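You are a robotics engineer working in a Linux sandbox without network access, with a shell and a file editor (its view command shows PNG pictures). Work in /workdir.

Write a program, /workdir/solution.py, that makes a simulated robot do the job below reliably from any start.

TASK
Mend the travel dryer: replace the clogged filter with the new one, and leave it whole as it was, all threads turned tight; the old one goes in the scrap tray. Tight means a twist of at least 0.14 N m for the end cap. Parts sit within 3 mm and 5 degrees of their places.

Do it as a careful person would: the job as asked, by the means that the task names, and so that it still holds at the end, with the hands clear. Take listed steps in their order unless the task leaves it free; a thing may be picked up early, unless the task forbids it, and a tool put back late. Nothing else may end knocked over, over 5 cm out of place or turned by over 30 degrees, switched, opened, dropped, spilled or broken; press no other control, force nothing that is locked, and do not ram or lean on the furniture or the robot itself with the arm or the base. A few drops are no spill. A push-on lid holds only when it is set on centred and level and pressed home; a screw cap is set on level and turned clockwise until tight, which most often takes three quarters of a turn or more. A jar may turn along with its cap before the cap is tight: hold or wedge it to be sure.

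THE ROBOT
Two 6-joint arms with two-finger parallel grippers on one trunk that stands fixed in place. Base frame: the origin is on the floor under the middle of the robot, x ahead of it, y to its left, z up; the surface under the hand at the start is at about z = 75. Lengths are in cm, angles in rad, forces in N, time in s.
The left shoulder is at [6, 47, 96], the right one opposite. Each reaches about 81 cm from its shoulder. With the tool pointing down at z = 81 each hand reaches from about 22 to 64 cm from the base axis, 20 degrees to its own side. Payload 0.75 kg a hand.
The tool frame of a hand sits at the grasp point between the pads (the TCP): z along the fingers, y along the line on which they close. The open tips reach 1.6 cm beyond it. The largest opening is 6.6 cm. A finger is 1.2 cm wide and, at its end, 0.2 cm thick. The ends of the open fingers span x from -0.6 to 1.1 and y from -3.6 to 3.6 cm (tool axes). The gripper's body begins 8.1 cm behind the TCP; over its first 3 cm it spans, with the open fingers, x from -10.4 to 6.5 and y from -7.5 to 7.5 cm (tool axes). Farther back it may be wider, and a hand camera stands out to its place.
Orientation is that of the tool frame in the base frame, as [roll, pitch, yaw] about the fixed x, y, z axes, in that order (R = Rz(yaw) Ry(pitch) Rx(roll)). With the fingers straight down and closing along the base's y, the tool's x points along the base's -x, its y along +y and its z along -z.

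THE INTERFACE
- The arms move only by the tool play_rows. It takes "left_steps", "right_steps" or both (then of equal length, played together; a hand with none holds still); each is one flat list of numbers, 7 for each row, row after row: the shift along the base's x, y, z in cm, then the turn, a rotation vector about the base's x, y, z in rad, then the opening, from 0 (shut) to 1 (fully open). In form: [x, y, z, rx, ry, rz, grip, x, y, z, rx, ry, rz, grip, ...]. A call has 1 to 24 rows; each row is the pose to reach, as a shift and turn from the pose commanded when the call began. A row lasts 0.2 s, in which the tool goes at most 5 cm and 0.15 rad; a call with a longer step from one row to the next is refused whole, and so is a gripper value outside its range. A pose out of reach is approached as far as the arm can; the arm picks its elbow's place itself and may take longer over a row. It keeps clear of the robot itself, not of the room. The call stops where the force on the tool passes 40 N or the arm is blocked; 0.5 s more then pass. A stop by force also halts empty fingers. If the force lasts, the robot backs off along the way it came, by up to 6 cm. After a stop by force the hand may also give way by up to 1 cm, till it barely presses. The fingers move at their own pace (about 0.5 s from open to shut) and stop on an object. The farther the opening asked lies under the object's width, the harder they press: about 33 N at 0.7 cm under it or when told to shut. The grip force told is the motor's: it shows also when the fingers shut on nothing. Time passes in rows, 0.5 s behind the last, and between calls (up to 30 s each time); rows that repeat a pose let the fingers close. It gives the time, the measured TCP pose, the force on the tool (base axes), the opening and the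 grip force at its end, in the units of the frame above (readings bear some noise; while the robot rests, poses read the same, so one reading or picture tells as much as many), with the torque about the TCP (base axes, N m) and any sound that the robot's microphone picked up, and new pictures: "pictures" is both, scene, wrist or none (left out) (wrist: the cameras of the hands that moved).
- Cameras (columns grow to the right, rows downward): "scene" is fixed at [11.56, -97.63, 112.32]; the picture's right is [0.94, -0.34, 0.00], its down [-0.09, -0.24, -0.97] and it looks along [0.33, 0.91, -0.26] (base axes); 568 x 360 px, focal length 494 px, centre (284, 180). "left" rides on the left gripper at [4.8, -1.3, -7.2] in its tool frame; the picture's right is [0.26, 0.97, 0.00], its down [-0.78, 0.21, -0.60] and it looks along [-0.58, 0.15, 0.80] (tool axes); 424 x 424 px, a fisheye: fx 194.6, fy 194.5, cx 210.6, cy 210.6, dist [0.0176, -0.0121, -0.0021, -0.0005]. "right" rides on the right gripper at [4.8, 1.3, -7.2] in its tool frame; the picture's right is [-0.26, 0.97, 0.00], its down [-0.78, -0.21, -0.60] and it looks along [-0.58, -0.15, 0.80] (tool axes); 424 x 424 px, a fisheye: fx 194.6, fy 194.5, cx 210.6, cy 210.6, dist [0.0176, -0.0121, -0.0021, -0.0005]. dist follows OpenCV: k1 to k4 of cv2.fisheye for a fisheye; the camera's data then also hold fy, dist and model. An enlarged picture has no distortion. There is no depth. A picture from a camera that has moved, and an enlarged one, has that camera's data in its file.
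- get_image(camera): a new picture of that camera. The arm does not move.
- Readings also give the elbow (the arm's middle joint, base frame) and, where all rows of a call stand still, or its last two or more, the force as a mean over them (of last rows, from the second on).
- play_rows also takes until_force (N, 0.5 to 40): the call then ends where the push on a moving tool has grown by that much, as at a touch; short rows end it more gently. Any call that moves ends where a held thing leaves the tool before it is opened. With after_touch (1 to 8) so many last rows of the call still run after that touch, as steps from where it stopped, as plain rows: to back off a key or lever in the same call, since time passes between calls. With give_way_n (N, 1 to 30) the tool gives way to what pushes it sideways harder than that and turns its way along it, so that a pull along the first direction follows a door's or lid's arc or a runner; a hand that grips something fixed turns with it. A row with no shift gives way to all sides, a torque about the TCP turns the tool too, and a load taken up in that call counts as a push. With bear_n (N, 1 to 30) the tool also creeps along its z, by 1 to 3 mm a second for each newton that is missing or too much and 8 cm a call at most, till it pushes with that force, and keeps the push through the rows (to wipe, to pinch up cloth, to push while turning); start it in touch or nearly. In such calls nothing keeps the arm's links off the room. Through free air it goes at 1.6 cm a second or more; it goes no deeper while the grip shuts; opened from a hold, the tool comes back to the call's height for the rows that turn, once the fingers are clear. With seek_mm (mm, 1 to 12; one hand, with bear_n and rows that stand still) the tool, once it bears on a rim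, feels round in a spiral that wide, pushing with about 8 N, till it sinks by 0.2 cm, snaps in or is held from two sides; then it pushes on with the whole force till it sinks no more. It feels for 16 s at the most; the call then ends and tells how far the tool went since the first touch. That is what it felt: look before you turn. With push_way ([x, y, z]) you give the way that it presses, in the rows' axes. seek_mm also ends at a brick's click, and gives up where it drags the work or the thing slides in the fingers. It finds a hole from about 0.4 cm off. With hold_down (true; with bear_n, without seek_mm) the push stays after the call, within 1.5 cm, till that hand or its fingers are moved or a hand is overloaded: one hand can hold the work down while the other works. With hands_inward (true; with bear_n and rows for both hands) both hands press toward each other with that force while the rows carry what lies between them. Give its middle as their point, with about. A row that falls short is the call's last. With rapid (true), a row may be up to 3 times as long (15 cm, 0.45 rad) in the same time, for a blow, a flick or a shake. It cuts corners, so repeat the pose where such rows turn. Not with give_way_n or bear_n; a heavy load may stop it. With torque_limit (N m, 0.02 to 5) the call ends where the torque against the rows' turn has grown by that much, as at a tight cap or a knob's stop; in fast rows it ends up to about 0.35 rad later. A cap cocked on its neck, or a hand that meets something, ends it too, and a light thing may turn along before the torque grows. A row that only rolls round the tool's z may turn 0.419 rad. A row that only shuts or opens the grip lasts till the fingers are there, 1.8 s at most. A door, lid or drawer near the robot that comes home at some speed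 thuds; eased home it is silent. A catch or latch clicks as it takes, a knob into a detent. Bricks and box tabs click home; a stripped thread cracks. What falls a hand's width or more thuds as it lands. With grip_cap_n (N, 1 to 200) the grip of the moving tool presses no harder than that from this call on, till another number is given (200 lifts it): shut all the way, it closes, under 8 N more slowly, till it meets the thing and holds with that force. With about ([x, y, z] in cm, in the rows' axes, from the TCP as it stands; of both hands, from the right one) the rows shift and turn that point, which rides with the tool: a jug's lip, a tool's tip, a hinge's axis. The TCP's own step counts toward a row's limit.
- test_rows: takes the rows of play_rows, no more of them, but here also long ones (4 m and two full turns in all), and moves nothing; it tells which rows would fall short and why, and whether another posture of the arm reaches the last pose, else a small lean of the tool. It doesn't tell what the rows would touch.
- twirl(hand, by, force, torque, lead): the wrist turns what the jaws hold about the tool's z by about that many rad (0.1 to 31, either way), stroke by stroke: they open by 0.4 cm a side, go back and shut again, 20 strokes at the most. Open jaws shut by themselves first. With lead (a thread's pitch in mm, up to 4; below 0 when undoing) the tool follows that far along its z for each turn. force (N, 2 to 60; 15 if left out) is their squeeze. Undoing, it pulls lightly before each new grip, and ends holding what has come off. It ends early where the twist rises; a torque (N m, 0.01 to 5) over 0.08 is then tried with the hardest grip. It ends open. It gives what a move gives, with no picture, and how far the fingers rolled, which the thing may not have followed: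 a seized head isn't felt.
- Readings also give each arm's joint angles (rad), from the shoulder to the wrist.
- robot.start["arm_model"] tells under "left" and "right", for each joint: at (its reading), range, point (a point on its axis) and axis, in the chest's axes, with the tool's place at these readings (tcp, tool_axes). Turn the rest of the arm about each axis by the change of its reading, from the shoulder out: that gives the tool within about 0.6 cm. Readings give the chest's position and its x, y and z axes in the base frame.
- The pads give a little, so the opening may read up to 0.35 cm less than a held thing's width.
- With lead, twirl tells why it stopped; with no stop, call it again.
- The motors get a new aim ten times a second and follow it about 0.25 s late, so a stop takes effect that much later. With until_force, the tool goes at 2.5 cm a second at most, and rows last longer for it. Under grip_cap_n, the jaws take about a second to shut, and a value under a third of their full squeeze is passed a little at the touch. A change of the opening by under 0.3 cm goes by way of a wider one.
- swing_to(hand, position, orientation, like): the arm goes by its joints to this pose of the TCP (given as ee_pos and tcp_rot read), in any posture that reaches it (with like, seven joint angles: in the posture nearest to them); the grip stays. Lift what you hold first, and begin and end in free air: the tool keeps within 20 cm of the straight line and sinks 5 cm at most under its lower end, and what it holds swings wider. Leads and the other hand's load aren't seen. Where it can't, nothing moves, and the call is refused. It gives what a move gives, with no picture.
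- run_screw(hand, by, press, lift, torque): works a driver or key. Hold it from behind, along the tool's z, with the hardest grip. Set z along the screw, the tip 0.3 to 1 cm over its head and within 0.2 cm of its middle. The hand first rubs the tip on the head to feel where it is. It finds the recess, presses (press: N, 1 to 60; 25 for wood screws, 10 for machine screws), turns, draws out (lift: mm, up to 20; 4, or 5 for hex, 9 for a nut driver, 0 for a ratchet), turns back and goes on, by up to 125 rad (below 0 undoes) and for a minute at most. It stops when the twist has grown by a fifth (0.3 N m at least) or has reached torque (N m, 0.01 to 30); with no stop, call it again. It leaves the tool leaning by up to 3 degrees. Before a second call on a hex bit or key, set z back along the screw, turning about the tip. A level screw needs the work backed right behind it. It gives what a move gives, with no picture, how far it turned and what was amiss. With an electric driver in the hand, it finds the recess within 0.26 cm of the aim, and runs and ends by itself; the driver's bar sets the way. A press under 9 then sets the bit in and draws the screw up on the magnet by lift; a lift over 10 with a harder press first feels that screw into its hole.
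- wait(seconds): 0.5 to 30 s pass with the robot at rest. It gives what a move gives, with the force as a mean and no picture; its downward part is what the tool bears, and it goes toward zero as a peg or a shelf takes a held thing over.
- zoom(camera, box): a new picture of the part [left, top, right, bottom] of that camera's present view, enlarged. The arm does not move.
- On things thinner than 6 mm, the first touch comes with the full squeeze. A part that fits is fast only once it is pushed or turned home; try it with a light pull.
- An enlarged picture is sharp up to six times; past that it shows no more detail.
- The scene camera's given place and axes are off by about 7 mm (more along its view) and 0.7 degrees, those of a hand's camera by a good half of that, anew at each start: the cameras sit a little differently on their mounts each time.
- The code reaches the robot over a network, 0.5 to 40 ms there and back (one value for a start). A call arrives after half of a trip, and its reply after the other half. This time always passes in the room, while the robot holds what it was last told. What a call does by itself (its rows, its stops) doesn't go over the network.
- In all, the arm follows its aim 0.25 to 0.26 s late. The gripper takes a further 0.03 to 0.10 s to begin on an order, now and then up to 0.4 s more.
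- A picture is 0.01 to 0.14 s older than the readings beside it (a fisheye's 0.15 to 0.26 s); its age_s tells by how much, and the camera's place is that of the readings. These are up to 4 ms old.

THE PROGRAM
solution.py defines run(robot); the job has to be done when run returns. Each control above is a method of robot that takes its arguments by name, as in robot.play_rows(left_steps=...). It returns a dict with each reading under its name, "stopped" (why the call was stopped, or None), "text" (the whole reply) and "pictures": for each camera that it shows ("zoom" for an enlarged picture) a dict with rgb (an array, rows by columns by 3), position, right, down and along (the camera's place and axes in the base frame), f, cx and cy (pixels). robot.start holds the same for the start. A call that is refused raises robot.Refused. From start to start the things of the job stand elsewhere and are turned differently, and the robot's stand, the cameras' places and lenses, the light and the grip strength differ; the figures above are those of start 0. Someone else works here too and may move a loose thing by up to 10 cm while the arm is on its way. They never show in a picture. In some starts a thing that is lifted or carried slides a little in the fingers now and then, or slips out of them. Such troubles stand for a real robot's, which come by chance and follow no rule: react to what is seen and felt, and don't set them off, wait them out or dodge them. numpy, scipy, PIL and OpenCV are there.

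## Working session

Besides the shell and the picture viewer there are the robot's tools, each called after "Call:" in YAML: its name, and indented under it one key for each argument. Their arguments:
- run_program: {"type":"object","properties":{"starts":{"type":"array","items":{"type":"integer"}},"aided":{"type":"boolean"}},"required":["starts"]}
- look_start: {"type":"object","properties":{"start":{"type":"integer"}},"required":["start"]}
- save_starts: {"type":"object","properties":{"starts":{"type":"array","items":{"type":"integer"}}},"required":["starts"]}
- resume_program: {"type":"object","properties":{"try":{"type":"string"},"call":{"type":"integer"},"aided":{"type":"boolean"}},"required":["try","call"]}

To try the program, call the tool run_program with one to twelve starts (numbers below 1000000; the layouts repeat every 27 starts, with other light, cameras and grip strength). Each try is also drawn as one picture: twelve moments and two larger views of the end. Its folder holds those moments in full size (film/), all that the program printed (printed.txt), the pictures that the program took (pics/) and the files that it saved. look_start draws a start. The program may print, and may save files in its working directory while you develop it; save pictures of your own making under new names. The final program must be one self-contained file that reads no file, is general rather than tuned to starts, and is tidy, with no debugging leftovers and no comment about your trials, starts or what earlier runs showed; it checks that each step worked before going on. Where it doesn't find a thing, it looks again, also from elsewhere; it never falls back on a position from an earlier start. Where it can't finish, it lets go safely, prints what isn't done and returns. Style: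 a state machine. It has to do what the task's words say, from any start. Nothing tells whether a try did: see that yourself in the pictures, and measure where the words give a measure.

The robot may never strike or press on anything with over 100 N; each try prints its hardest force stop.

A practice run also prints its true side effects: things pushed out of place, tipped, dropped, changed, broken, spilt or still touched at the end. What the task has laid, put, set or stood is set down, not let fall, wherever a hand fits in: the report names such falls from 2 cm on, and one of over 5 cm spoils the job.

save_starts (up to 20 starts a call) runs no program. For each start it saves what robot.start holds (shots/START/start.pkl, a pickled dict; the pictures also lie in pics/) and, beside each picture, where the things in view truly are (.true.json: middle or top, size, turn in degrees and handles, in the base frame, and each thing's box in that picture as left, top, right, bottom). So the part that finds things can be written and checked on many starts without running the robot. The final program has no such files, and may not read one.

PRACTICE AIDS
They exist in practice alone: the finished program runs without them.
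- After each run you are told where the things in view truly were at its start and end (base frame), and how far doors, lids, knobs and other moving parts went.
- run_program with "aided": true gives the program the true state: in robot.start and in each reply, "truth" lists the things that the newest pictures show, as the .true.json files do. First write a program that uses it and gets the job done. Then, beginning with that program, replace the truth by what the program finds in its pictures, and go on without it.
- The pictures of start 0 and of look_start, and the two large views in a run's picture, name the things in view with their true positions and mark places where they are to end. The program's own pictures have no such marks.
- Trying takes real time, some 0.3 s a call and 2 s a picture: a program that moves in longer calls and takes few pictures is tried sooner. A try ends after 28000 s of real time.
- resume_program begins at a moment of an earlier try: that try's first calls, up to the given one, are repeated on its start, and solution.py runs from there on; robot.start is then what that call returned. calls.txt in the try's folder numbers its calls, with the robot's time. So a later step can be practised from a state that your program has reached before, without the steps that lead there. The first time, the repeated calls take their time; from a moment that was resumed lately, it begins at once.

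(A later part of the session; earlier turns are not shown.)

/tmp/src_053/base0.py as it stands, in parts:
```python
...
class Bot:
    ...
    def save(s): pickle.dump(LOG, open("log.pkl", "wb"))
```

Call:
run_program:
  starts: [888861,749623,901094,338631,539512,505520,886302,896779,698708,63777,852448,432221]

```text
start 888861: the program ran to its end; ended at 450 s after 292 calls; force stops 0; side effects: none; picture: runs/054_start888861/film.png
truly, at the start (base frame, cm): cordless travel dryer middle [30.1, 4.1, 83.4], turned -116.0 degrees; new filter middle [27.1, 21.3, 76.5], turned -159.0 degrees; end cap middle [31.8, 7.6, 92.5], turned -116.0 degrees; scrap tray top [27.2, -17.5, 75.4], turned -57.0 degrees; scrap tray middle [27.2, -17.5, 76.4], turned -57.0 degrees; sponge middle [50.0, 25.0, 76.6]; brush-cleaning rake middle [50.1, 8.0, 75.7], turned 10.0 degrees; old toothbrush middle [51.0, 1.5, 75.8], turned -10.0 degrees; lilac hairbrush middle [55.6, 16.0, 76.4], turned 3.0 degrees; hair dryer plug middle [52.8, 47.5, 79.1], turned -90.0 degrees; spray bottle trigger middle [65.3, 49.5, 97.5], turned to -0.0 degrees (shut 0.0, open 20.0); plastic cup middle [65.5, 25.0, 80.0], turned -90.0 degrees
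truly, at the end (base frame, cm): cordless travel dryer middle [29.1, 4.7, 83.4], turned -115.0 degrees; end cap middle [30.7, 8.3, 92.5], turned 2.0 degrees; clogged filter middle [27.1, -17.0, 76.9], turned -163.0 degrees; scrap tray top [27.2, -17.5, 75.4], turned -57.0 degrees; scrap tray middle [27.2, -17.5, 76.4], turned -57.0 degrees; sponge middle [50.0, 25.0, 76.6]; spray bottle trigger middle [65.3, 49.5, 97.5], turned to -0.0 degrees (shut 0.0, open 20.0); dryer leaflet middle [66.5, -23.5, 88.3], turned -90.0 degrees; brush-cleaning rake middle [50.1, 8.0, 75.7], turned 10.0 degrees; lilac hairbrush middle [55.6, 16.0, 76.4], turned 3.0 degrees
truly, parts that move: spray bottle trigger turns from 0 (shut) to 20 (open) degrees: -0 at the start, -0 to -0 on the way, -0 at the end; hair dryer switch slides from 0 (shut) to 24 (open) mm: -0 at the start, -0 to -0 on the way, -0 at the end
Done: take out the clogged filter; put it in the scrap tray; put in the new filter and the mesh cage, and turn the end cap tight; take the hands clear

start 749623: the program ran to its end; ended at 459 s after 301 calls; force stops 0; side effects: none; picture: runs/054_start749623/film.png
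truly, at the start (base frame, cm): cordless travel dryer middle [35.3, 6.5, 83.4], turned -104.0 degrees; new filter middle [40.2, 25.7, 76.5], turned 86.0 degrees; end cap middle [36.2, 10.3, 92.5], turned -104.0 degrees; scrap tray top [35.9, -14.0, 75.4], turned -66.0 degrees; scrap tray middle [35.9, -14.0, 76.4], turned -66.0 degrees; brush-cleaning rake middle [55.1, 13.0, 75.7], turned 10.0 degrees; sponge middle [55.0, 30.0, 76.6]; old toothbrush middle [56.0, 6.5, 75.8], turned -10.0 degrees
truly, at the end (base frame, cm): cordless travel dryer middle [34.8, 6.8, 83.4], turned -102.0 degrees; end cap middle [35.6, 10.7, 92.5], turned 6.0 degrees; clogged filter middle [36.2, -14.2, 76.9], turned -148.0 degrees; scrap tray top [36.0, -13.9, 75.4], turned -66.0 degrees; scrap tray middle [36.0, -13.9, 76.4], turned -66.0 degrees; sponge middle [55.0, 30.0, 76.6]; hair dryer plug middle [57.8, 52.5, 79.1], turned -90.0 degrees; brush-cleaning rake middle [55.1, 13.0, 75.7], turned 10.0 degrees
truly, parts that move: spray bottle trigger turns from 0 (shut) to 20 (open) degrees: -0 at the start, -0 to -0 on the way, -0 at the end; centre table drawer slides from 0 (shut) to 344 (open) mm: 0 at the start, 0 to 0 on the way, 0 at the end; hair dryer switch slides from 0 (shut) to 24 (open) mm: -0 at the start, -0 to -0 on the way, -0 at the end
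Done: take out the clogged filter; put it in the scrap tray; put in the new filter and the mesh cage, and turn the end cap tight; take the hands clear

start 901094: the program ran to its end; ended at 438 s after 285 calls; force stops 0; side effects: none; picture: runs/054_start901094/film.png
truly, at the start (base frame, cm): cordless travel dryer middle [33.5, 8.3, 83.4], turned -79.0 degrees; new filter middle [36.6, 29.1, 76.5], turned -34.0 degrees; end cap middle [32.8, 12.1, 92.5], turned -79.0 degrees; scrap tray top [40.3, -22.3, 75.4], turned -103.0 degrees; hair dryer plug middle [57.8, 47.5, 79.1], turned -90.0 degrees; spray bottle trigger middle [70.3, 49.5, 97.5], turned to -0.0 degrees (shut 0.0, open 20.0); sponge middle [55.0, 25.0, 76.6]; scrap tray middle [40.3, -22.3, 76.4], turned -103.0 degrees; old toothbrush middle [56.0, 1.5, 75.8], turned -10.0 degrees; brush-cleaning rake middle [55.1, 8.0, 75.7], turned 10.0 degrees; plastic cup middle [70.5, 25.0, 80.0], turned -90.0 degrees; lilac hairbrush middle [60.6, 16.0, 76.4], turned 3.0 degrees; spray bottle middle [74.0, 49.5, 88.5], turned 0.0 degrees
truly, at the end (base frame, cm): cordless travel dryer middle [32.6, 9.1, 83.4], turned -78.0 degrees; end cap middle [31.7, 12.9, 92.5], turned 33.0 degrees; clogged filter middle [41.0, -22.3, 76.9], turned -11.0 degrees; scrap tray top [40.3, -22.2, 75.4], turned -103.0 degrees; scrap tray middle [40.3, -22.2, 76.4], turned -103.0 degrees; sponge middle [55.0, 25.0, 76.6]; hair dryer plug middle [57.8, 47.5, 79.1], turned -90.0 degrees
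truly, parts that move: spray bottle trigger turns from 0 (shut) to 20 (open) degrees: -0 at the start, -0 to -0 on the way, -0 at the end; hair dryer switch slides from 0 (shut) to 24 (open) mm: -0 at the start, -0 to -0 on the way, -0 at the end; top left table drawer slides from 0 (shut) to 344 (open) mm: 0 at the start, 0 to 0 on the way, 0 at the end; centre table drawer slides from 0 (shut) to 344 (open) mm: 0 at the start, 0 to 0 on the way, 0 at the end; top right table drawer slides from 0 (shut) to 344 (open) mm: 0 at the start, 0 to 0 on the way, 0 at the end
Done: take out the clogged filter; put it in the scrap tray; put in the new filter and the mesh cage, and turn the end cap tight; take the hands clear

start 338631: the program ran to its end; ended at 445 s after 291 calls; force stops 0; side effects: none; picture: runs/054_start338631/film.png
truly, at the start (base frame, cm): cordless travel dryer middle [24.9, 9.6, 83.4], turned -104.0 degrees; new filter middle [31.1, 28.7, 76.5], turned 22.0 degrees; end cap middle [25.8, 13.4, 92.5], turned -104.0 degrees; scrap tray top [34.7, -16.1, 75.4], turned -79.0 degrees; scrap tray middle [34.7, -16.1, 76.4], turned -79.0 degrees; old toothbrush middle [51.0, 6.5, 75.8], turned -10.0 degrees; brush-cleaning rake middle [50.1, 13.0, 75.7], turned 10.0 degrees; sponge middle [50.0, 30.0, 76.6]
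truly, at the end (base frame, cm): cordless travel dryer middle [23.7, 10.0, 83.4], turned -101.0 degrees; end cap middle [24.5, 13.8, 92.5], turned 34.0 degrees; clogged filter middle [35.0, -15.6, 76.9], turned -83.0 degrees; scrap tray top [34.7, -16.1, 75.4], turned -79.0 degrees; scrap tray middle [34.7, -16.1, 76.4], turned -79.0 degrees; sponge middle [50.0, 30.0, 76.6]; hair dryer plug middle [52.8, 52.5, 79.1], turned -90.0 degrees; brush-cleaning rake middle [50.1, 13.0, 75.7], turned 10.0 degrees; lilac hairbrush middle [55.6, 21.0, 76.4], turned 3.0 degrees; spray bottle trigger middle [65.3, 54.5, 97.5], turned to -0.0 degrees (shut 0.0, open 20.0); plastic cup middle [65.5, 30.0, 80.0], turned -90.0 degrees; old toothbrush middle [51.0, 6.5, 75.8], turned -10.0 degrees
truly, parts that move: spray bottle trigger turns from 0 (shut) to 20 (open) degrees: -0 at the start, -0 to -0 on the way, -0 at the end; hair dryer switch slides from 0 (shut) to 24 (open) mm: -0 at the start, -0 to -0 on the way, -0 at the end
Done: take out the clogged filter; put it in the scrap tray; put in the new filter and the mesh cage, and turn the end cap tight; take the hands clear

start 539512: the program ran to its end; ended at 422 s after 271 calls; force stops 0; side effects: none; picture: runs/054_start539512/film.png
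truly, at the start (base frame, cm): cordless travel dryer middle [32.6, 9.4, 83.4], turned -86.0 degrees; new filter middle [31.0, 28.5, 76.5], turned 12.0 degrees; end cap middle [32.3, 13.3, 92.5], turned -86.0 degrees; scrap tray top [35.3, -14.0, 75.4], turned -65.0 degrees; scrap tray middle [35.3, -14.0, 76.4], turned -65.0 degrees; sponge middle [50.0, 30.0, 76.6]; old toothbrush middle [51.0, 6.5, 75.8], turned -10.0 degrees; brush-cleaning rake middle [50.1, 13.0, 75.7], turned 10.0 degrees; lilac hairbrush middle [55.6, 21.0, 76.4], turned 3.0 degrees; plastic cup middle [65.5, 30.0, 80.0], turned -90.0 degrees; hair dryer plug middle [52.8, 52.5, 79.1], turned -90.0 degrees; spray bottle trigger middle [65.3, 54.5, 97.5], turned to -0.0 degrees (shut 0.0, open 20.0)
truly, at the end (base frame, cm): cordless travel dryer middle [32.4, 9.8, 83.4], turned -85.0 degrees; end cap middle [32.0, 13.7, 92.5], turned 63.0 degrees; clogged filter middle [35.6, -13.7, 76.9], turned -142.0 degrees; scrap tray top [35.3, -14.0, 75.4], turned -65.0 degrees; sponge middle [50.0, 30.0, 76.6]; scrap tray middle [35.3, -14.0, 76.4], turned -65.0 degrees; hair dryer plug middle [52.8, 52.5, 79.1], turned -90.0 degrees; brush-cleaning rake middle [50.1, 13.0, 75.7], turned 10.0 degrees; lilac hairbrush middle [55.6, 21.0, 76.4], turned 3.0 degrees; spray bottle trigger middle [65.3, 54.5, 97.5], turned to -0.0 degrees (shut 0.0, open 20.0); plastic cup middle [65.5, 30.0, 80.0], turned -90.0 degrees; old toothbrush middle [51.0, 6.5, 75.8], turned -10.0 degrees
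truly, parts that move: spray bottle trigger turns from 0 (shut) to 20 (open) degrees: -0 at the start, -0 to -0 on the way, -0 at the end; hair dryer switch slides from 0 (shut) to 24 (open) mm: -0 at the start, -0 to -0 on the way, -0 at the end
Done: take out the clogged filter; put it in the scrap tray; put in the new filter and the mesh cage, and turn the end cap tight; take the hands clear

start 505520: the program ran to its end; ended at 434 s after 274 calls; force stops 0; side effects: none; picture: runs/054_start505520/film.png
truly, at the start (base frame, cm): cordless travel dryer middle [32.2, 12.9, 83.4], turned -55.0 degrees; new filter middle [41.6, 40.0, 76.5], turned 177.0 degrees; end cap middle [30.0, 16.1, 92.5], turned -55.0 degrees; scrap tray top [33.9, -10.6, 75.4], turned -110.0 degrees; pink hairbrush middle [67.9, -51.8, 76.4], turned -5.0 degrees; sponge middle [55.0, 35.0, 76.6]; mint hairbrush middle [67.6, -39.8, 76.4], turned 6.0 degrees; flat hair tangle middle [71.7, -39.5, 78.2]; long hair tangle middle [72.4, -51.7, 78.2]; hair dryer plug middle [57.8, 57.5, 79.1], turned -90.0 degrees; spray bottle trigger middle [70.3, 59.5, 97.5], turned to -0.0 degrees (shut 0.0, open 20.0); round hair tangle middle [75.6, -38.8, 78.2]
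truly, at the end (base frame, cm): cordless travel dryer middle [31.0, 13.6, 83.4], turned -56.0 degrees; end cap middle [28.8, 16.9, 92.5], turned 57.0 degrees; clogged filter middle [33.5, -10.3, 76.9], turned -35.0 degrees; scrap tray top [33.9, -10.6, 75.4], turned -110.0 degrees; scrap tray middle [33.9, -10.6, 76.4], turned -110.0 degrees; sponge middle [55.0, 35.0, 76.6]; brush-cleaning rake middle [55.1, 18.0, 75.7], turned 10.0 degrees
truly, parts that move: spray bottle trigger turns from 0 (shut) to 20 (open) degrees: -0 at the start, -0 to -0 on the way, -0 at the end; top left table drawer slides from 0 (shut) to 344 (open) mm: 0 at the start, 0 to 0 on the way, 0 at the end; centre table drawer slides from 0 (shut) to 344 (open) mm: 0 at the start, 0 to 0 on the way, 0 at the end; hair dryer switch slides from 0 (shut) to 24 (open) mm: -0 at the start, -0 to -0 on the way, -0 at the end
Done: take out the clogged filter; put it in the scrap tray; put in the new filter and the mesh cage, and turn the end cap tight; take the hands clear

start 886302: the program ran to its end; ended at 459 s after 296 calls; force stops 0; side effects: none; picture: runs/054_start886302/film.png
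truly, at the start (base frame, cm): cordless travel dryer middle [28.4, 1.4, 83.4], turned -80.0 degrees; new filter middle [37.6, 24.1, 76.5], turned -123.0 degrees; end cap middle [27.7, 5.2, 92.5], turned -80.0 degrees; scrap tray top [39.0, -20.8, 75.4], turned -61.0 degrees; scrap tray middle [39.0, -20.8, 76.4], turned -61.0 degrees; sponge middle [50.0, 20.0, 76.6]; brush-cleaning rake middle [50.1, 3.0, 75.7], turned 10.0 degrees; old toothbrush middle [51.0, -3.5, 75.8], turned -10.0 degrees; lilac hairbrush middle [55.6, 11.0, 76.4], turned 3.0 degrees; hair dryer plug middle [52.8, 42.5, 79.1], turned -90.0 degrees; plastic cup middle [65.5, 20.0, 80.0], turned -90.0 degrees; spray bottle trigger middle [65.3, 44.5, 97.5], turned to -0.0 degrees (shut 0.0, open 20.0)
truly, at the end (base frame, cm): cordless travel dryer middle [28.2, 1.7, 83.4], turned -81.0 degrees; end cap middle [27.6, 5.5, 92.5], turned 29.0 degrees; clogged filter middle [39.2, -20.5, 76.9], turned -134.0 degrees; scrap tray top [39.0, -20.7, 75.4], turned -61.0 degrees; scrap tray middle [39.0, -20.7, 76.4], turned -61.0 degrees; hair dryer plug middle [52.8, 42.5, 79.1], turned -90.0 degrees; sponge middle [50.0, 20.0, 76.6]; dryer leaflet middle [66.5, -28.5, 88.3], turned -90.0 degrees
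truly, parts that move: spray bottle trigger turns from 0 (shut) to 20 (open) degrees: -0 at the start, -0 to -0 on the way, -0 at the end; hair dryer switch slides from 0 (shut) to 24 (open) mm: -0 at the start, -0 to -0 on the way, -0 at the end
Done: take out the clogged filter; put it in the scrap tray; put in the new filter and the mesh cage, and turn the end cap tight; take the hands clear

start 896779: the program ran to its end; ended at 437 s after 276 calls; force stops 0; side effects: none; picture: runs/054_start896779/film.png
truly, at the start (base frame, cm): cordless travel dryer middle [29.1, -0.6, 83.4], turned -128.0 degrees; new filter middle [26.1, 15.6, 76.5], turned -76.0 degrees; end cap middle [31.5, 2.5, 92.5], turned -128.0 degrees; scrap tray top [31.1, -22.4, 75.4], turned -68.0 degrees; scrap tray middle [31.1, -22.4, 76.4], turned -68.0 degrees; sponge middle [50.0, 20.0, 76.6]; brush-cleaning rake middle [50.1, 3.0, 75.7], turned 10.0 degrees; old toothbrush middle [51.0, -3.5, 75.8], turned -10.0 degrees; lilac hairbrush middle [55.6, 11.0, 76.4], turned 3.0 degrees; hair dryer plug middle [52.8, 42.5, 79.1], turned -90.0 degrees; plastic cup middle [65.5, 20.0, 80.0], turned -90.0 degrees; spray bottle trigger middle [65.3, 44.5, 97.5], turned to -0.0 degrees (shut 0.0, open 20.0)
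truly, at the end (base frame, cm): cordless travel dryer middle [28.6, -0.3, 83.4], turned -126.0 degrees; end cap middle [30.8, 2.9, 92.5], turned -3.0 degrees; clogged filter middle [31.4, -22.0, 76.9], turned -92.0 degrees; scrap tray top [31.1, -22.4, 75.4], turned -68.0 degrees; scrap tray middle [31.1, -22.4, 76.4], turned -68.0 degrees; hair dryer plug middle [52.8, 42.5, 79.1], turned -90.0 degrees; sponge middle [50.0, 20.0, 76.6]; dryer leaflet middle [66.5, -28.5, 88.3], turned -90.0 degrees
truly, parts that move: spray bottle trigger turns from 0 (shut) to 20 (open) degrees: -0 at the start, -0 to -0 on the way, -0 at the end; hair dryer switch slides from 0 (shut) to 24 (open) mm: -0 at the start, -0 to -0 on the way, -0 at the end
Done: take out the clogged filter; put it in the scrap tray; put in the new filter and the mesh cage, and turn the end cap tight; take the hands clear

start 698708: the program ran to its end; ended at 475 s after 310 calls; force stops 0; side effects: none; picture: runs/054_start698708/film.png
truly, at the start (base frame, cm): cordless travel dryer middle [31.8, 2.6, 83.4], turned -101.0 degrees; new filter middle [40.5, 24.9, 76.5], turned 145.0 degrees; end cap middle [32.5, 6.5, 92.5], turned -101.0 degrees; scrap tray top [35.5, -21.3, 75.4], turned -122.0 degrees; scrap tray middle [35.5, -21.3, 76.4], turned -122.0 degrees; sponge middle [50.0, 20.0, 76.6]; old toothbrush middle [51.0, -3.5, 75.8], turned -10.0 degrees; spray bottle trigger middle [65.3, 44.5, 97.5], turned to -0.0 degrees (shut 0.0, open 20.0); hair dryer plug middle [52.8, 42.5, 79.1], turned -90.0 degrees; brush-cleaning rake middle [50.1, 3.0, 75.7], turned 10.0 degrees; lilac hairbrush middle [55.6, 11.0, 76.4], turned 3.0 degrees; plastic cup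 middle [65.5, 20.0, 80.0], turned -90.0 degrees
truly, at the end (base frame, cm): cordless travel dryer middle [31.6, 2.8, 83.4], turned -99.0 degrees; end cap middle [32.2, 6.7, 92.5], turned 7.0 degrees; clogged filter middle [36.1, -21.3, 76.9], turned -160.0 degrees; scrap tray top [35.5, -21.3, 75.4], turned -122.0 degrees; scrap tray middle [35.5, -21.3, 76.4], turned -122.0 degrees; hair dryer plug middle [52.8, 42.5, 79.1], turned -90.0 degrees; sponge middle [50.0, 20.0, 76.6]; spray bottle trigger middle [65.3, 44.5, 97.5], turned to -0.0 degrees (shut 0.0, open 20.0); dryer leaflet middle [66.5, -28.5, 88.3], turned -90.0 degrees
truly, parts that move: spray bottle trigger turns from 0 (shut) to 20 (open) degrees: -0 at the start, -0 to -0 on the way, -0 at the end; hair dryer switch slides from 0 (shut) to 24 (open) mm: -0 at the start, -0 to -0 on the way, -0 at the end
Done: take out the clogged filter; put it in the scrap tray; put in the new filter and the mesh cage, and turn the end cap tight; take the hands clear

start 63777: the program ran to its end; ended at 434 s after 277 calls; force stops 0; side effects: none; picture: runs/054_start63777/film.png
truly, at the start (base frame, cm): cordless travel dryer middle [28.7, -2.5, 83.4], turned -131.0 degrees; new filter middle [37.1, 15.0, 76.5], turned 44.0 degrees; end cap middle [31.3, 0.4, 92.5], turned -131.0 degrees; scrap tray top [31.5, -26.4, 75.4], turned -114.0 degrees; brush-cleaning rake middle [50.1, 3.0, 75.7], turned 10.0 degrees; scrap tray middle [31.5, -26.4, 76.4], turned -114.0 degrees; sponge middle [50.0, 20.0, 76.6]; old toothbrush middle [51.0, -3.5, 75.8], turned -10.0 degrees; lilac hairbrush middle [55.6, 11.0, 76.4], turned 3.0 degrees
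truly, at the end (base frame, cm): cordless travel dryer middle [28.4, -2.4, 83.4], turned -129.0 degrees; end cap middle [30.9, 0.7, 92.5], turned -18.0 degrees; clogged filter middle [31.9, -26.5, 76.9], turned -65.0 degrees; scrap tray top [31.5, -26.3, 75.4], turned -114.0 degrees; scrap tray middle [31.5, -26.3, 76.4], turned -114.0 degrees; hair dryer plug middle [52.8, 42.5, 79.1], turned -90.0 degrees; sponge middle [50.0, 20.0, 76.6]; spray bottle trigger middle [65.3, 44.5, 97.5], turned to -0.0 degrees (shut 0.0, open 20.0); dryer leaflet middle [66.5, -28.5, 88.3], turned -90.0 degrees
truly, parts that move: spray bottle trigger turns from 0 (shut) to 20 (open) degrees: -0 at the start, -0 to -0 on the way, -0 at the end; hair dryer switch slides from 0 (shut) to 24 (open) mm: -0 at the start, -0 to -0 on the way, -0 at the end
Done: take out the clogged filter; put it in the scrap tray; put in the new filter and the mesh cage, and turn the end cap tight; take the hands clear

start 852448: the program ran to its end; ended at 484 s after 313 calls; force stops 0; side effects: none; picture: runs/054_start852448/film.png
truly, at the start (base frame, cm): cordless travel dryer middle [33.2, 4.5, 83.4], turned -66.0 degrees; new filter middle [37.3, 31.8, 76.5], turned 52.0 degrees; end cap middle [31.6, 8.1, 92.5], turned -66.0 degrees; scrap tray top [47.2, -17.0, 75.4], turned -77.0 degrees; scrap tray middle [47.2, -17.0, 76.4], turned -77.0 degrees; sponge middle [55.0, 25.0, 76.6]; old toothbrush middle [56.0, 1.5, 75.8], turned -10.0 degrees; brush-cleaning rake middle [55.1, 8.0, 75.7], turned 10.0 degrees; hair dryer plug middle [57.8, 47.5, 79.1], turned -90.0 degrees
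truly, at the end (base frame, cm): cordless travel dryer middle [32.3, 5.1, 83.4], turned -67.0 degrees; end cap middle [30.7, 8.7, 92.5], turned 37.0 degrees; clogged filter middle [48.7, -15.9, 76.9], turned -93.0 degrees; scrap tray top [47.2, -17.0, 75.4], turned -77.0 degrees; scrap tray middle [47.2, -17.0, 76.4], turned -77.0 degrees; sponge middle [55.0, 25.0, 76.6]; hair dryer plug middle [57.8, 47.5, 79.1], turned -90.0 degrees
truly, parts that move: spray bottle trigger turns from 0 (shut) to 20 (open) degrees: -0 at the start, -0 to -0 on the way, -0 at the end; top left table drawer slides from 0 (shut) to 344 (open) mm: 0 at the start, 0 to 0 on the way, 0 at the end; centre table drawer slides from 0 (shut) to 344 (open) mm: 0 at the start, 0 to 0 on the way, 0 at the end; hair dryer switch slides from 0 (shut) to 24 (open) mm: -0 at the start, -0 to -0 on the way, -0 at the end
Trouble: the new filter is not under the left hand
Done: take out the clogged filter; put it in the scrap tray; put in the new filter and the mesh cage, and turn the end cap tight; take the hands clear

start 432221: the program ran to its end; ended at 468 s after 311 calls; force stops 0; side effects: none; picture: runs/054_start432221/film.png
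truly, at the start (base frame, cm): cordless travel dryer middle [32.9, 7.0, 83.4], turned -39.0 degrees; new filter middle [30.6, 21.7, 76.5], turned -97.0 degrees; end cap middle [29.9, 9.5, 92.5], turned -39.0 degrees; scrap tray top [30.5, -14.8, 75.4], turned -75.0 degrees; scrap tray middle [30.5, -14.8, 76.4], turned -75.0 degrees; sponge middle [55.0, 30.0, 76.6]; brush-cleaning rake middle [55.1, 13.0, 75.7], turned 10.0 degrees
truly, at the end (base frame, cm): cordless travel dryer middle [32.4, 7.7, 83.4], turned -38.0 degrees; end cap middle [29.3, 10.2, 92.5], turned 127.0 degrees; clogged filter middle [30.5, -14.3, 76.9], turned -19.0 degrees; scrap tray top [30.5, -14.8, 75.4], turned -75.0 degrees; scrap tray middle [30.5, -14.8, 76.4], turned -75.0 degrees; sponge middle [55.0, 30.0, 76.6]; brush-cleaning rake middle [55.1, 13.0, 75.7], turned 10.0 degrees; hair dryer plug middle [57.8, 52.5, 79.1], turned -90.0 degrees
truly, parts that move: top left table drawer slides from 0 (shut) to 344 (open) mm: 0 at the start, 0 to 0 on the way, 0 at the end; centre table drawer slides from 0 (shut) to 344 (open) mm: 0 at the start, 0 to 0 on the way, 0 at the end; spray bottle trigger turns from 0 (shut) to 20 (open) degrees: -0 at the start, -0 to -0 on the way, -0 at the end; middle left table drawer slides from 0 (shut) to 344 (open) mm: 0 at the start, 0 to 0 on the way, 0 at the end; top right table drawer slides from 0 (shut) to 344 (open) mm: 0 at the start, 0 to 0 on the way, 0 at the end; hair dryer switch slides from 0 (shut) to 24 (open) mm: -0 at the start, -0 to -0 on the way, -0 at the end
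Done: take out the clogged filter; put it in the scrap tray; put in the new filter and the mesh cage, and turn the end cap tight; take the hands clear
```

```bash
cd /workdir; cp solution.py /tmp/solution_054.py; ls runs/054_start852448 runs/054_start852448/film; ls runs/054_start852448/pics | wc -l; head -5 runs/054_start852448/calls.txt | cut -c1-250; cat plan.txt | head -40
```

```text
runs/054_start852448:
calls.txt
film
film.png
pics
printed.txt
solution.py

runs/054_start852448/film:
00_0s.png
01_25s.png
02_51s.png
03_77s.png
04_101s.png
05_129s.png
06_164s.png
07_204s.png
08_257s.png
09_324s.png
10_403s.png
11_484s.png
224
1 2.5 s play_rows
2 2.6 s zoom
3 2.6 s get_image
4 5.0 s play_rows
5 7.5 s play_rows
```

View /workdir/runs/054_start852448/film.png

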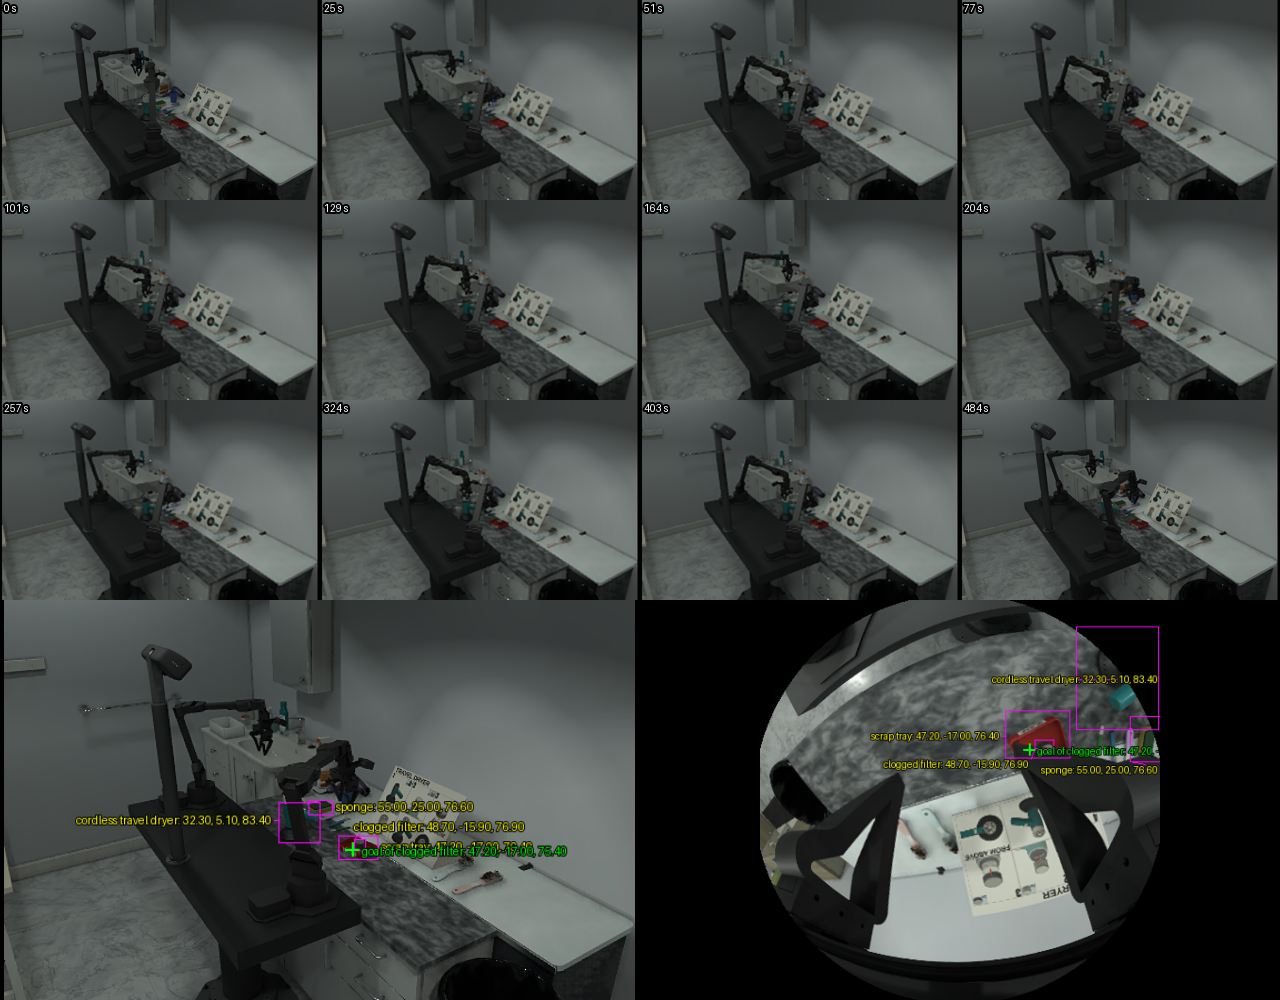

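```bash
cd /workdir; ls runs/054_start852448/pics | grep png | tr '\n' ' ' | cut -c1-2200; echo; sed -n '150,215p' runs/054_start852448/calls.txt | awk '{printf "%s:%s:%s ", $1,$2,$4}'; cat tools/mont.py
```

```text
000_left.png 000_right.png 000_scene.png 002_zoom.png 003_right.png 007_zoom.png 008_left.png 010_left.png 011_zoom.png 014_left.png 015_zoom.png 017_left.png 018_zoom.png 023_zoom.png 024_right.png 027_zoom.png 033_left.png 034_zoom.png 038_zoom.png 040_zoom.png 043_zoom.png 045_zoom.png 059_zoom.png 061_zoom.png 064_zoom.png 078_zoom.png 080_zoom.png 083_zoom.png 085_zoom.png 097_zoom.png 101_left.png 103_zoom.png 113_left.png 114_zoom.png 116_left.png 117_zoom.png 120_zoom.png 122_zoom.png 125_zoom.png 128_left.png 130_zoom.png 143_right.png 145_zoom.png 146_right.png 147_zoom.png 150_zoom.png 152_zoom.png 155_zoom.png 156_zoom.png 160_right.png 162_zoom.png 168_zoom.png 170_right.png 175_zoom.png 176_right.png 179_zoom.png 184_left.png 185_zoom.png 190_left.png 191_zoom.png 193_zoom.png 205_left.png 206_zoom.png 208_left.png 209_zoom.png 214_zoom.png 215_right.png 217_zoom.png 223_left.png 224_zoom.png 228_left.png 229_zoom.png 230_zoom.png 231_zoom.png 233_left.png 234_zoom.png 236_left.png 237_zoom.png 238_left.png 239_zoom.png 242_zoom.png 244_zoom.png 249_zoom.png 251_zoom.png 253_zoom.png 256_zoom.png 260_zoom.png 264_left.png 265_zoom.png 267_zoom.png 269_zoom.png 276_zoom.png 278_zoom.png 280_zoom.png 282_zoom.png 287_zoom.png 291_left.png 292_zoom.png 294_zoom.png 296_zoom.png 302_zoom.png 304_zoom.png 306_zoom.png 308_zoom.png 318_zoom.png 320_zoom.png 322_zoom.png 334_zoom.png 336_zoom.png 338_zoom.png 340_zoom.png 351_zoom.png 

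150:233.1:play_rows 151:234.6:play_rows 152:235.9:play_rows 153:238.7:play_rows 154:238.7:get_image 155:238.7:zoom 156:240.2:play_rows 157:242.9:play_rows 158:245.1:play_rows 159:245.1:get_image 160:245.1:zoom 161:247.2:play_rows 162:247.2:zoom 163:248.6:play_rows 164:251.3:play_rows 165:253.8:play_rows 166:255.2:play_rows 167:257.1:play_rows 168:259.0:play_rows 169:261.7:swing_to 170:264.4:play_rows 171:265.8:play_rows 172:267.7:play_rows 173:267.8:get_image 174:267.9:zoom 175:270.5:play_rows 176:270.5:get_image 177:270.6:zoom 178:273.4:play_rows 179:276.1:swing_to 180:277.7:play_rows 181:277.7:zoom 182:277.8:get_image 183:279.8:play_rows 184:279.8:zoom 185:284.1:play_rows 186:285.6:play_rows 187:287.0:play_rows 188:289.7:play_rows 189:289.7:get_image 190:289.8:zoom 191:291.2:play_rows 192:294.0:play_rows 193:296.1:play_rows 194:296.1:get_image 195:296.2:zoom 196:296.4:zoom 197:296.8:zoom 198:299.8:play_rows 199:299.8:get_image 200:299.9:zoom 201:303.4:play_rows 202:303.4:get_image 203:303.4:zoom 204:304.0:get_image 205:304.0:zoom 206:306.1:play_rows 207:306.1:zoom 208:308.5:play_rows 209:308.5:zoom 210:310.5:play_rows 211:312.2:play_rows 212:314.3:play_rows 213:316.5:play_rows 214:316.5:zoom 215:318.6:play_rows #!/usr/bin/env python3
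"""mont.py out.png cols [-s scale] [-g gamma] files..."""
import sys
from PIL import Image, ImageDraw
import numpy as np
a=sys.argv[1:]
out=a.pop(0); cols=int(a.pop(0)); s=1.0; g=1.0
while a and a[0] in('-s','-g'):
    k=a.pop(0); v=float(a.pop(0))
    if k=='-s': s=v
    else: g=v
ims=[Image.open(f).convert('RGB') for f in a]
ims=[m.resize((int(m.width*s),int(m.height*s)),Image.LANCZOS) if s!=1 else m for m in ims]
if g!=1: ims=[Image.fromarray((255*(np.asarray(m)/255.)**g).astype('uint8')) for m in ims]
w=max(m.width for m in ims); h=max(m.height for m in ims)
rows=(len(ims)+cols-1)//cols
W=Image.new('RGB',(w*cols,h*rows))
d=ImageDraw.Draw(W)
for i,m in enumerate(ims):
    W.paste(m,(w*(i%cols),h*(i//cols)))
    p=a[i].split('/')
    d.text((w*(i%cols)+3,h*(i//cols)+2),(p[-3][:14]+' ' if len(p)>2 else '')+p[-1][:-4],fill=(255,255,0))
W.save(out)
```

```bash
cd /workdir; python3 - <<'EOF'
from PIL import Image, ImageDraw
import numpy as np
names="190_left 191_zoom 193_zoom 228_left 233_left 238_left 260_zoom 287_zoom 351_zoom".split()
W=Image.new("RGB",(3*340,3*340)); d=ImageDraw.Draw(W)
for i,n in enumerate(names):
    m=Image.open(f"runs/054_start852448/pics/{n}.png").convert("RGB").resize((340,340),Image.LANCZOS)
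    m=Image.fromarray((255*(np.asarray(m)/255.)**0.75).astype("uint8"))
    W.paste(m,(340*(i%3),340*(i//3))); d.text((340*(i%3)+3,340*(i//3)+2),n,fill=(255,255,0))
W.save("/tmp/m.png")
EOF
```

```text
(no output)
```

View /tmp/m.png

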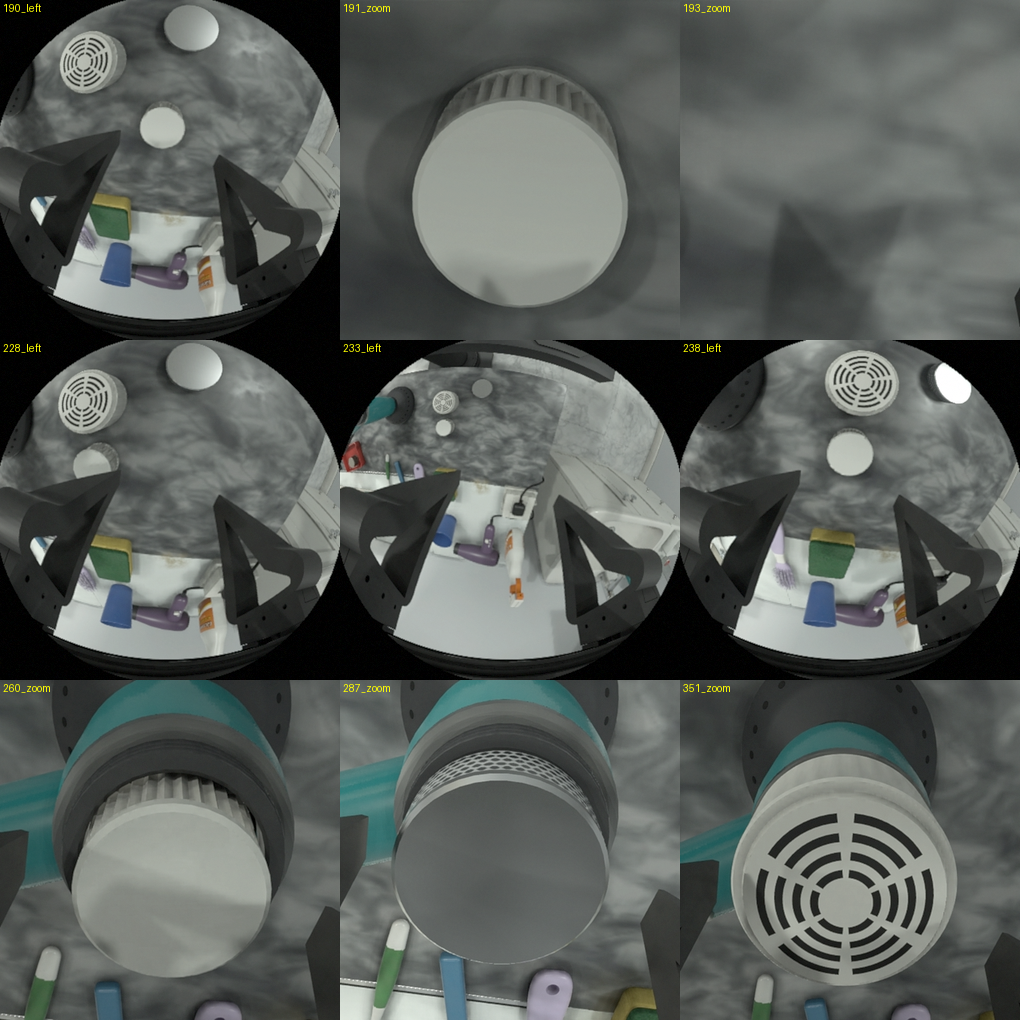

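```bash
cd /workdir; cat > tools/ends.py <<'EOF'
import sys, glob, os
from PIL import Image, ImageDraw
import numpy as np
runs=sorted(glob.glob(f"/workdir/runs/{sys.argv[1]}_start*")); S=170
W=Image.new("RGB",(8*S,S*((len(runs)+1)//2))); d=ImageDraw.Draw(W)
for k,r in enumerate(runs):
    pics=sorted(os.path.basename(p) for p in glob.glob(r+"/pics/*.png"))
    lefts=[i for i,p in enumerate(pics) if p.endswith("left.png")]
    rights=[i for i,p in enumerate(pics) if p.endswith("right.png")]
    # the right hand's look at the tray follows the zoom on the set-down filter
    chosen=[pics[rights[-2]-1] if len(rights)>2 else pics[0], pics[lefts[-2]-1], pics[lefts[-1]-1], pics[-1]]
    for j,n in enumerate(chosen):
        m=Image.open(f"{r}/pics/{n}").convert("RGB").resize((S,S),Image.LANCZOS)
        m=Image.fromarray((255*(np.asarray(m)/255.)**0.75).astype("uint8"))
        x,y=S*(4*(k%2)+j),S*(k//2); W.paste(m,(x,y)); d.text((x+3,y+2),(r.split("start")[-1]+" " if j==0 else "")+n[:-4],fill=(255,255,0))
W.save("/tmp/m.png")
EOF
python3 tools/ends.py 054; grep -h "Trouble" runs/0[3-5]*/printed.txt | sed 's/^#[0-9]* //' | sort | uniq -c | sort -rn | head -20
```

```text
      8 Trouble: the new filter is not under the left hand
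      5 Trouble: the filter in the neck is not where it was
      5 Trouble: the end cap is not under the left hand
      4 Trouble: the top of the dryer is not to be made out
      4 Trouble: the mesh cage slipped out of the left hand
      4 Trouble: the mesh cage is not where it was
      4 Trouble: the end cap slipped out of the left hand
      4 Trouble: the clogged filter slipped out of the right hand
      4 Trouble: something lies askew on the dryer
      3 Trouble: the right hand did not get hold of the clogged filter
      3 Trouble: the new filter slipped out of the left hand
      3 Trouble: the mesh cage is not under the left hand
      2 Trouble: the left hand did not get hold of the clogged filter
      1 Trouble: the new filter does not sit right
      1 Trouble: the dryer is not in front of the right hand
```

View /tmp/m.png

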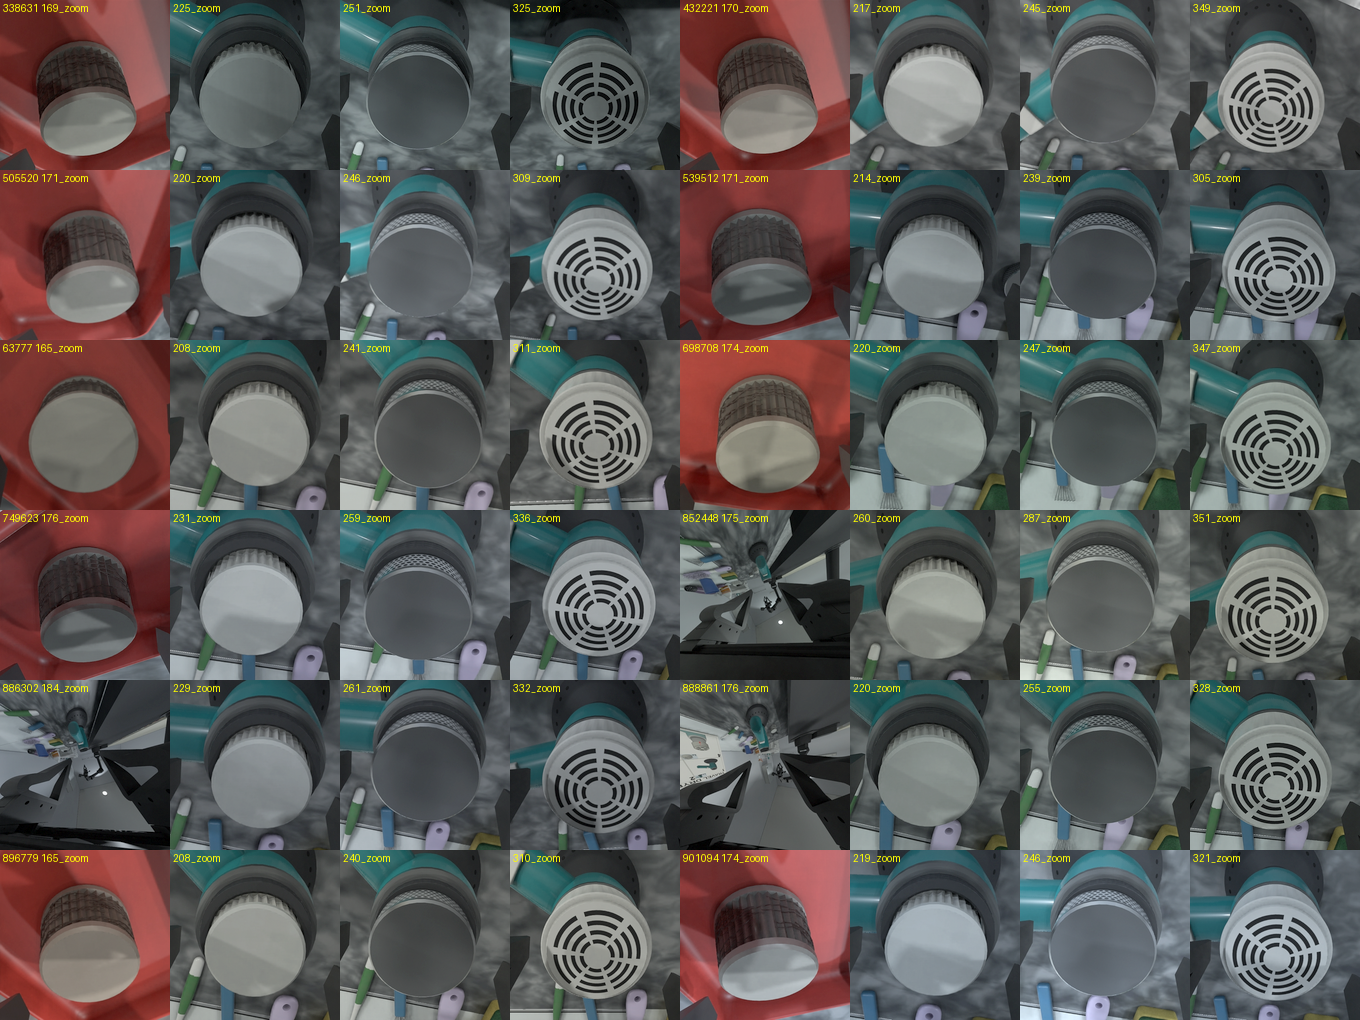

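```bash
cd /workdir; grep -l "slipped out" runs/*/printed.txt | while read f; do d=$(dirname $f); echo $d $(grep -c "slipped out" $f) drops_py=$(grep -c -i "DROP" $d/solution.py) $(tail -1 $f | cut -c1-60); done; cat src/drops.py
```

```text
runs/022_start4 2 drops_py=0 cpu 2 calls 20
runs/024_start17 1 drops_py=0 #356 cpu 156 calls 356
runs/024_start21 3 drops_py=0 #413 cpu 116 calls 413
runs/024_start26 4 drops_py=0 #248 cpu 85 calls 248
runs/024_start5 4 drops_py=0 #220 cpu 82 calls 220
runs/033_start312 1 drops_py=12 #247 Not done: insert new filter, put cage back, put cap bac
runs/033_start899994 1 drops_py=12 #387 Done
runs/034_start0 1 drops_py=13 #230 Done
runs/034_start1 1 drops_py=13 #192 Done
runs/034_start11 1 drops_py=13 #86 Done
runs/034_start13 1 drops_py=13 #108 Done
runs/034_start14 1 drops_py=13 #90 Done
runs/034_start2 1 drops_py=13 #169 Done
runs/034_start3 1 drops_py=13 #93 Done
runs/034_start4 1 drops_py=13 #137 Done
runs/034_start6 1 drops_py=13 #137 Done
runs/034_start7 1 drops_py=13 #105 Done
runs/034_start9 1 drops_py=13 #112 Done
runs/035_start312 1 drops_py=13 #330 Done
runs/035_start6 1 drops_py=13 #288 Done


import fcntl
def _next_plan():
    with open("/workdir/plan.txt", "r+") as f:
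        fcntl.flock(f, fcntl.LOCK_EX); lines = f.read().split("\n"); f.seek(0); f.truncate(); f.write("\n".join(lines[1:]))
    return eval(lines[0]) if lines[0] else None
DROP = dict(plan="unset", way=0.0, lined=0)
_clasp = Hand.clasp
def _clasped(self, *a, **k):
    DROP["way"] = 0.0; DROP["lined"] = 0; return _clasp(self, *a, **k)
Hand.clasp = _clasped
_line = Job.line_up
def _lined(self, *a, **k):
    DROP["lined"] += 1; return _line(self, *a, **k)
Job.line_up = _lined
_init = Job.__init__
def _inited(self, robot):
    _init(self, robot); DROP["job"] = self; DROP["plan"] = _next_plan(); print("PLAN", DROP["plan"])
Job.__init__ = _inited
_play2 = Arm.play
def _dropping(self, rows, **o):
    plan = DROP["plan"]
    if plan and getattr(self, "load", None) and plan[0] in self.load.name and plan[1] == DROP["job"].emptied and not o:
        rows = [np.array(r, float) for r in rows]; last = np.zeros(3)
        for k, r in enumerate(rows):
            DROP["way"] += norm(r[:3] - last); last = r[:3]
            if (DROP["way"] > plan[2] > 0) or (plan[2] < 0 and DROP["lined"] == -plan[2]):
                DROP["plan"] = None; wide = min(1.0, (self.opening + 0.9) / FULL_OPENING)
                seq = rows[max(0, k - 14):k + 1] if k <= 14 else rows[:k + 1][-15:]
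                seq = [(x, 0.0) for x in rows[:k + 1]][:16]; k = len(seq) - 1
                seq += [(rows[min(k + i, len(rows) - 1)], wide) for i in (1, 1, 1)]
                seq += [(seq[-1][0], 0.0)] * (24 - len(seq) if len(seq) > 17 else 7)
                flat = [float(v) for row, g in seq for v in (*row[:3], *(row[3:] @ self.correction), g)]
                out = self.link.call("play_rows", **{self.side + "_steps": flat})
                print("DROPPED", self.load.name, self.position.round(1), self.opening, _said(out)[:200]); return out
    return _play2(self, rows, **o)
Arm.play = _dropping
Job.MOST_TROUBLES = 3
_stock = Job.take_stock
def take_stock(self):
    if DROP["plan"] is None and globals().get("SURVEY"):
        self.find_dryer(); self.travel(self.left, self.left.neck + [-1, 3, 11], TOOL_DOWN); self.left.eye.look(); return None
    return _stock(self)
Job.take_stock = take_stock
```

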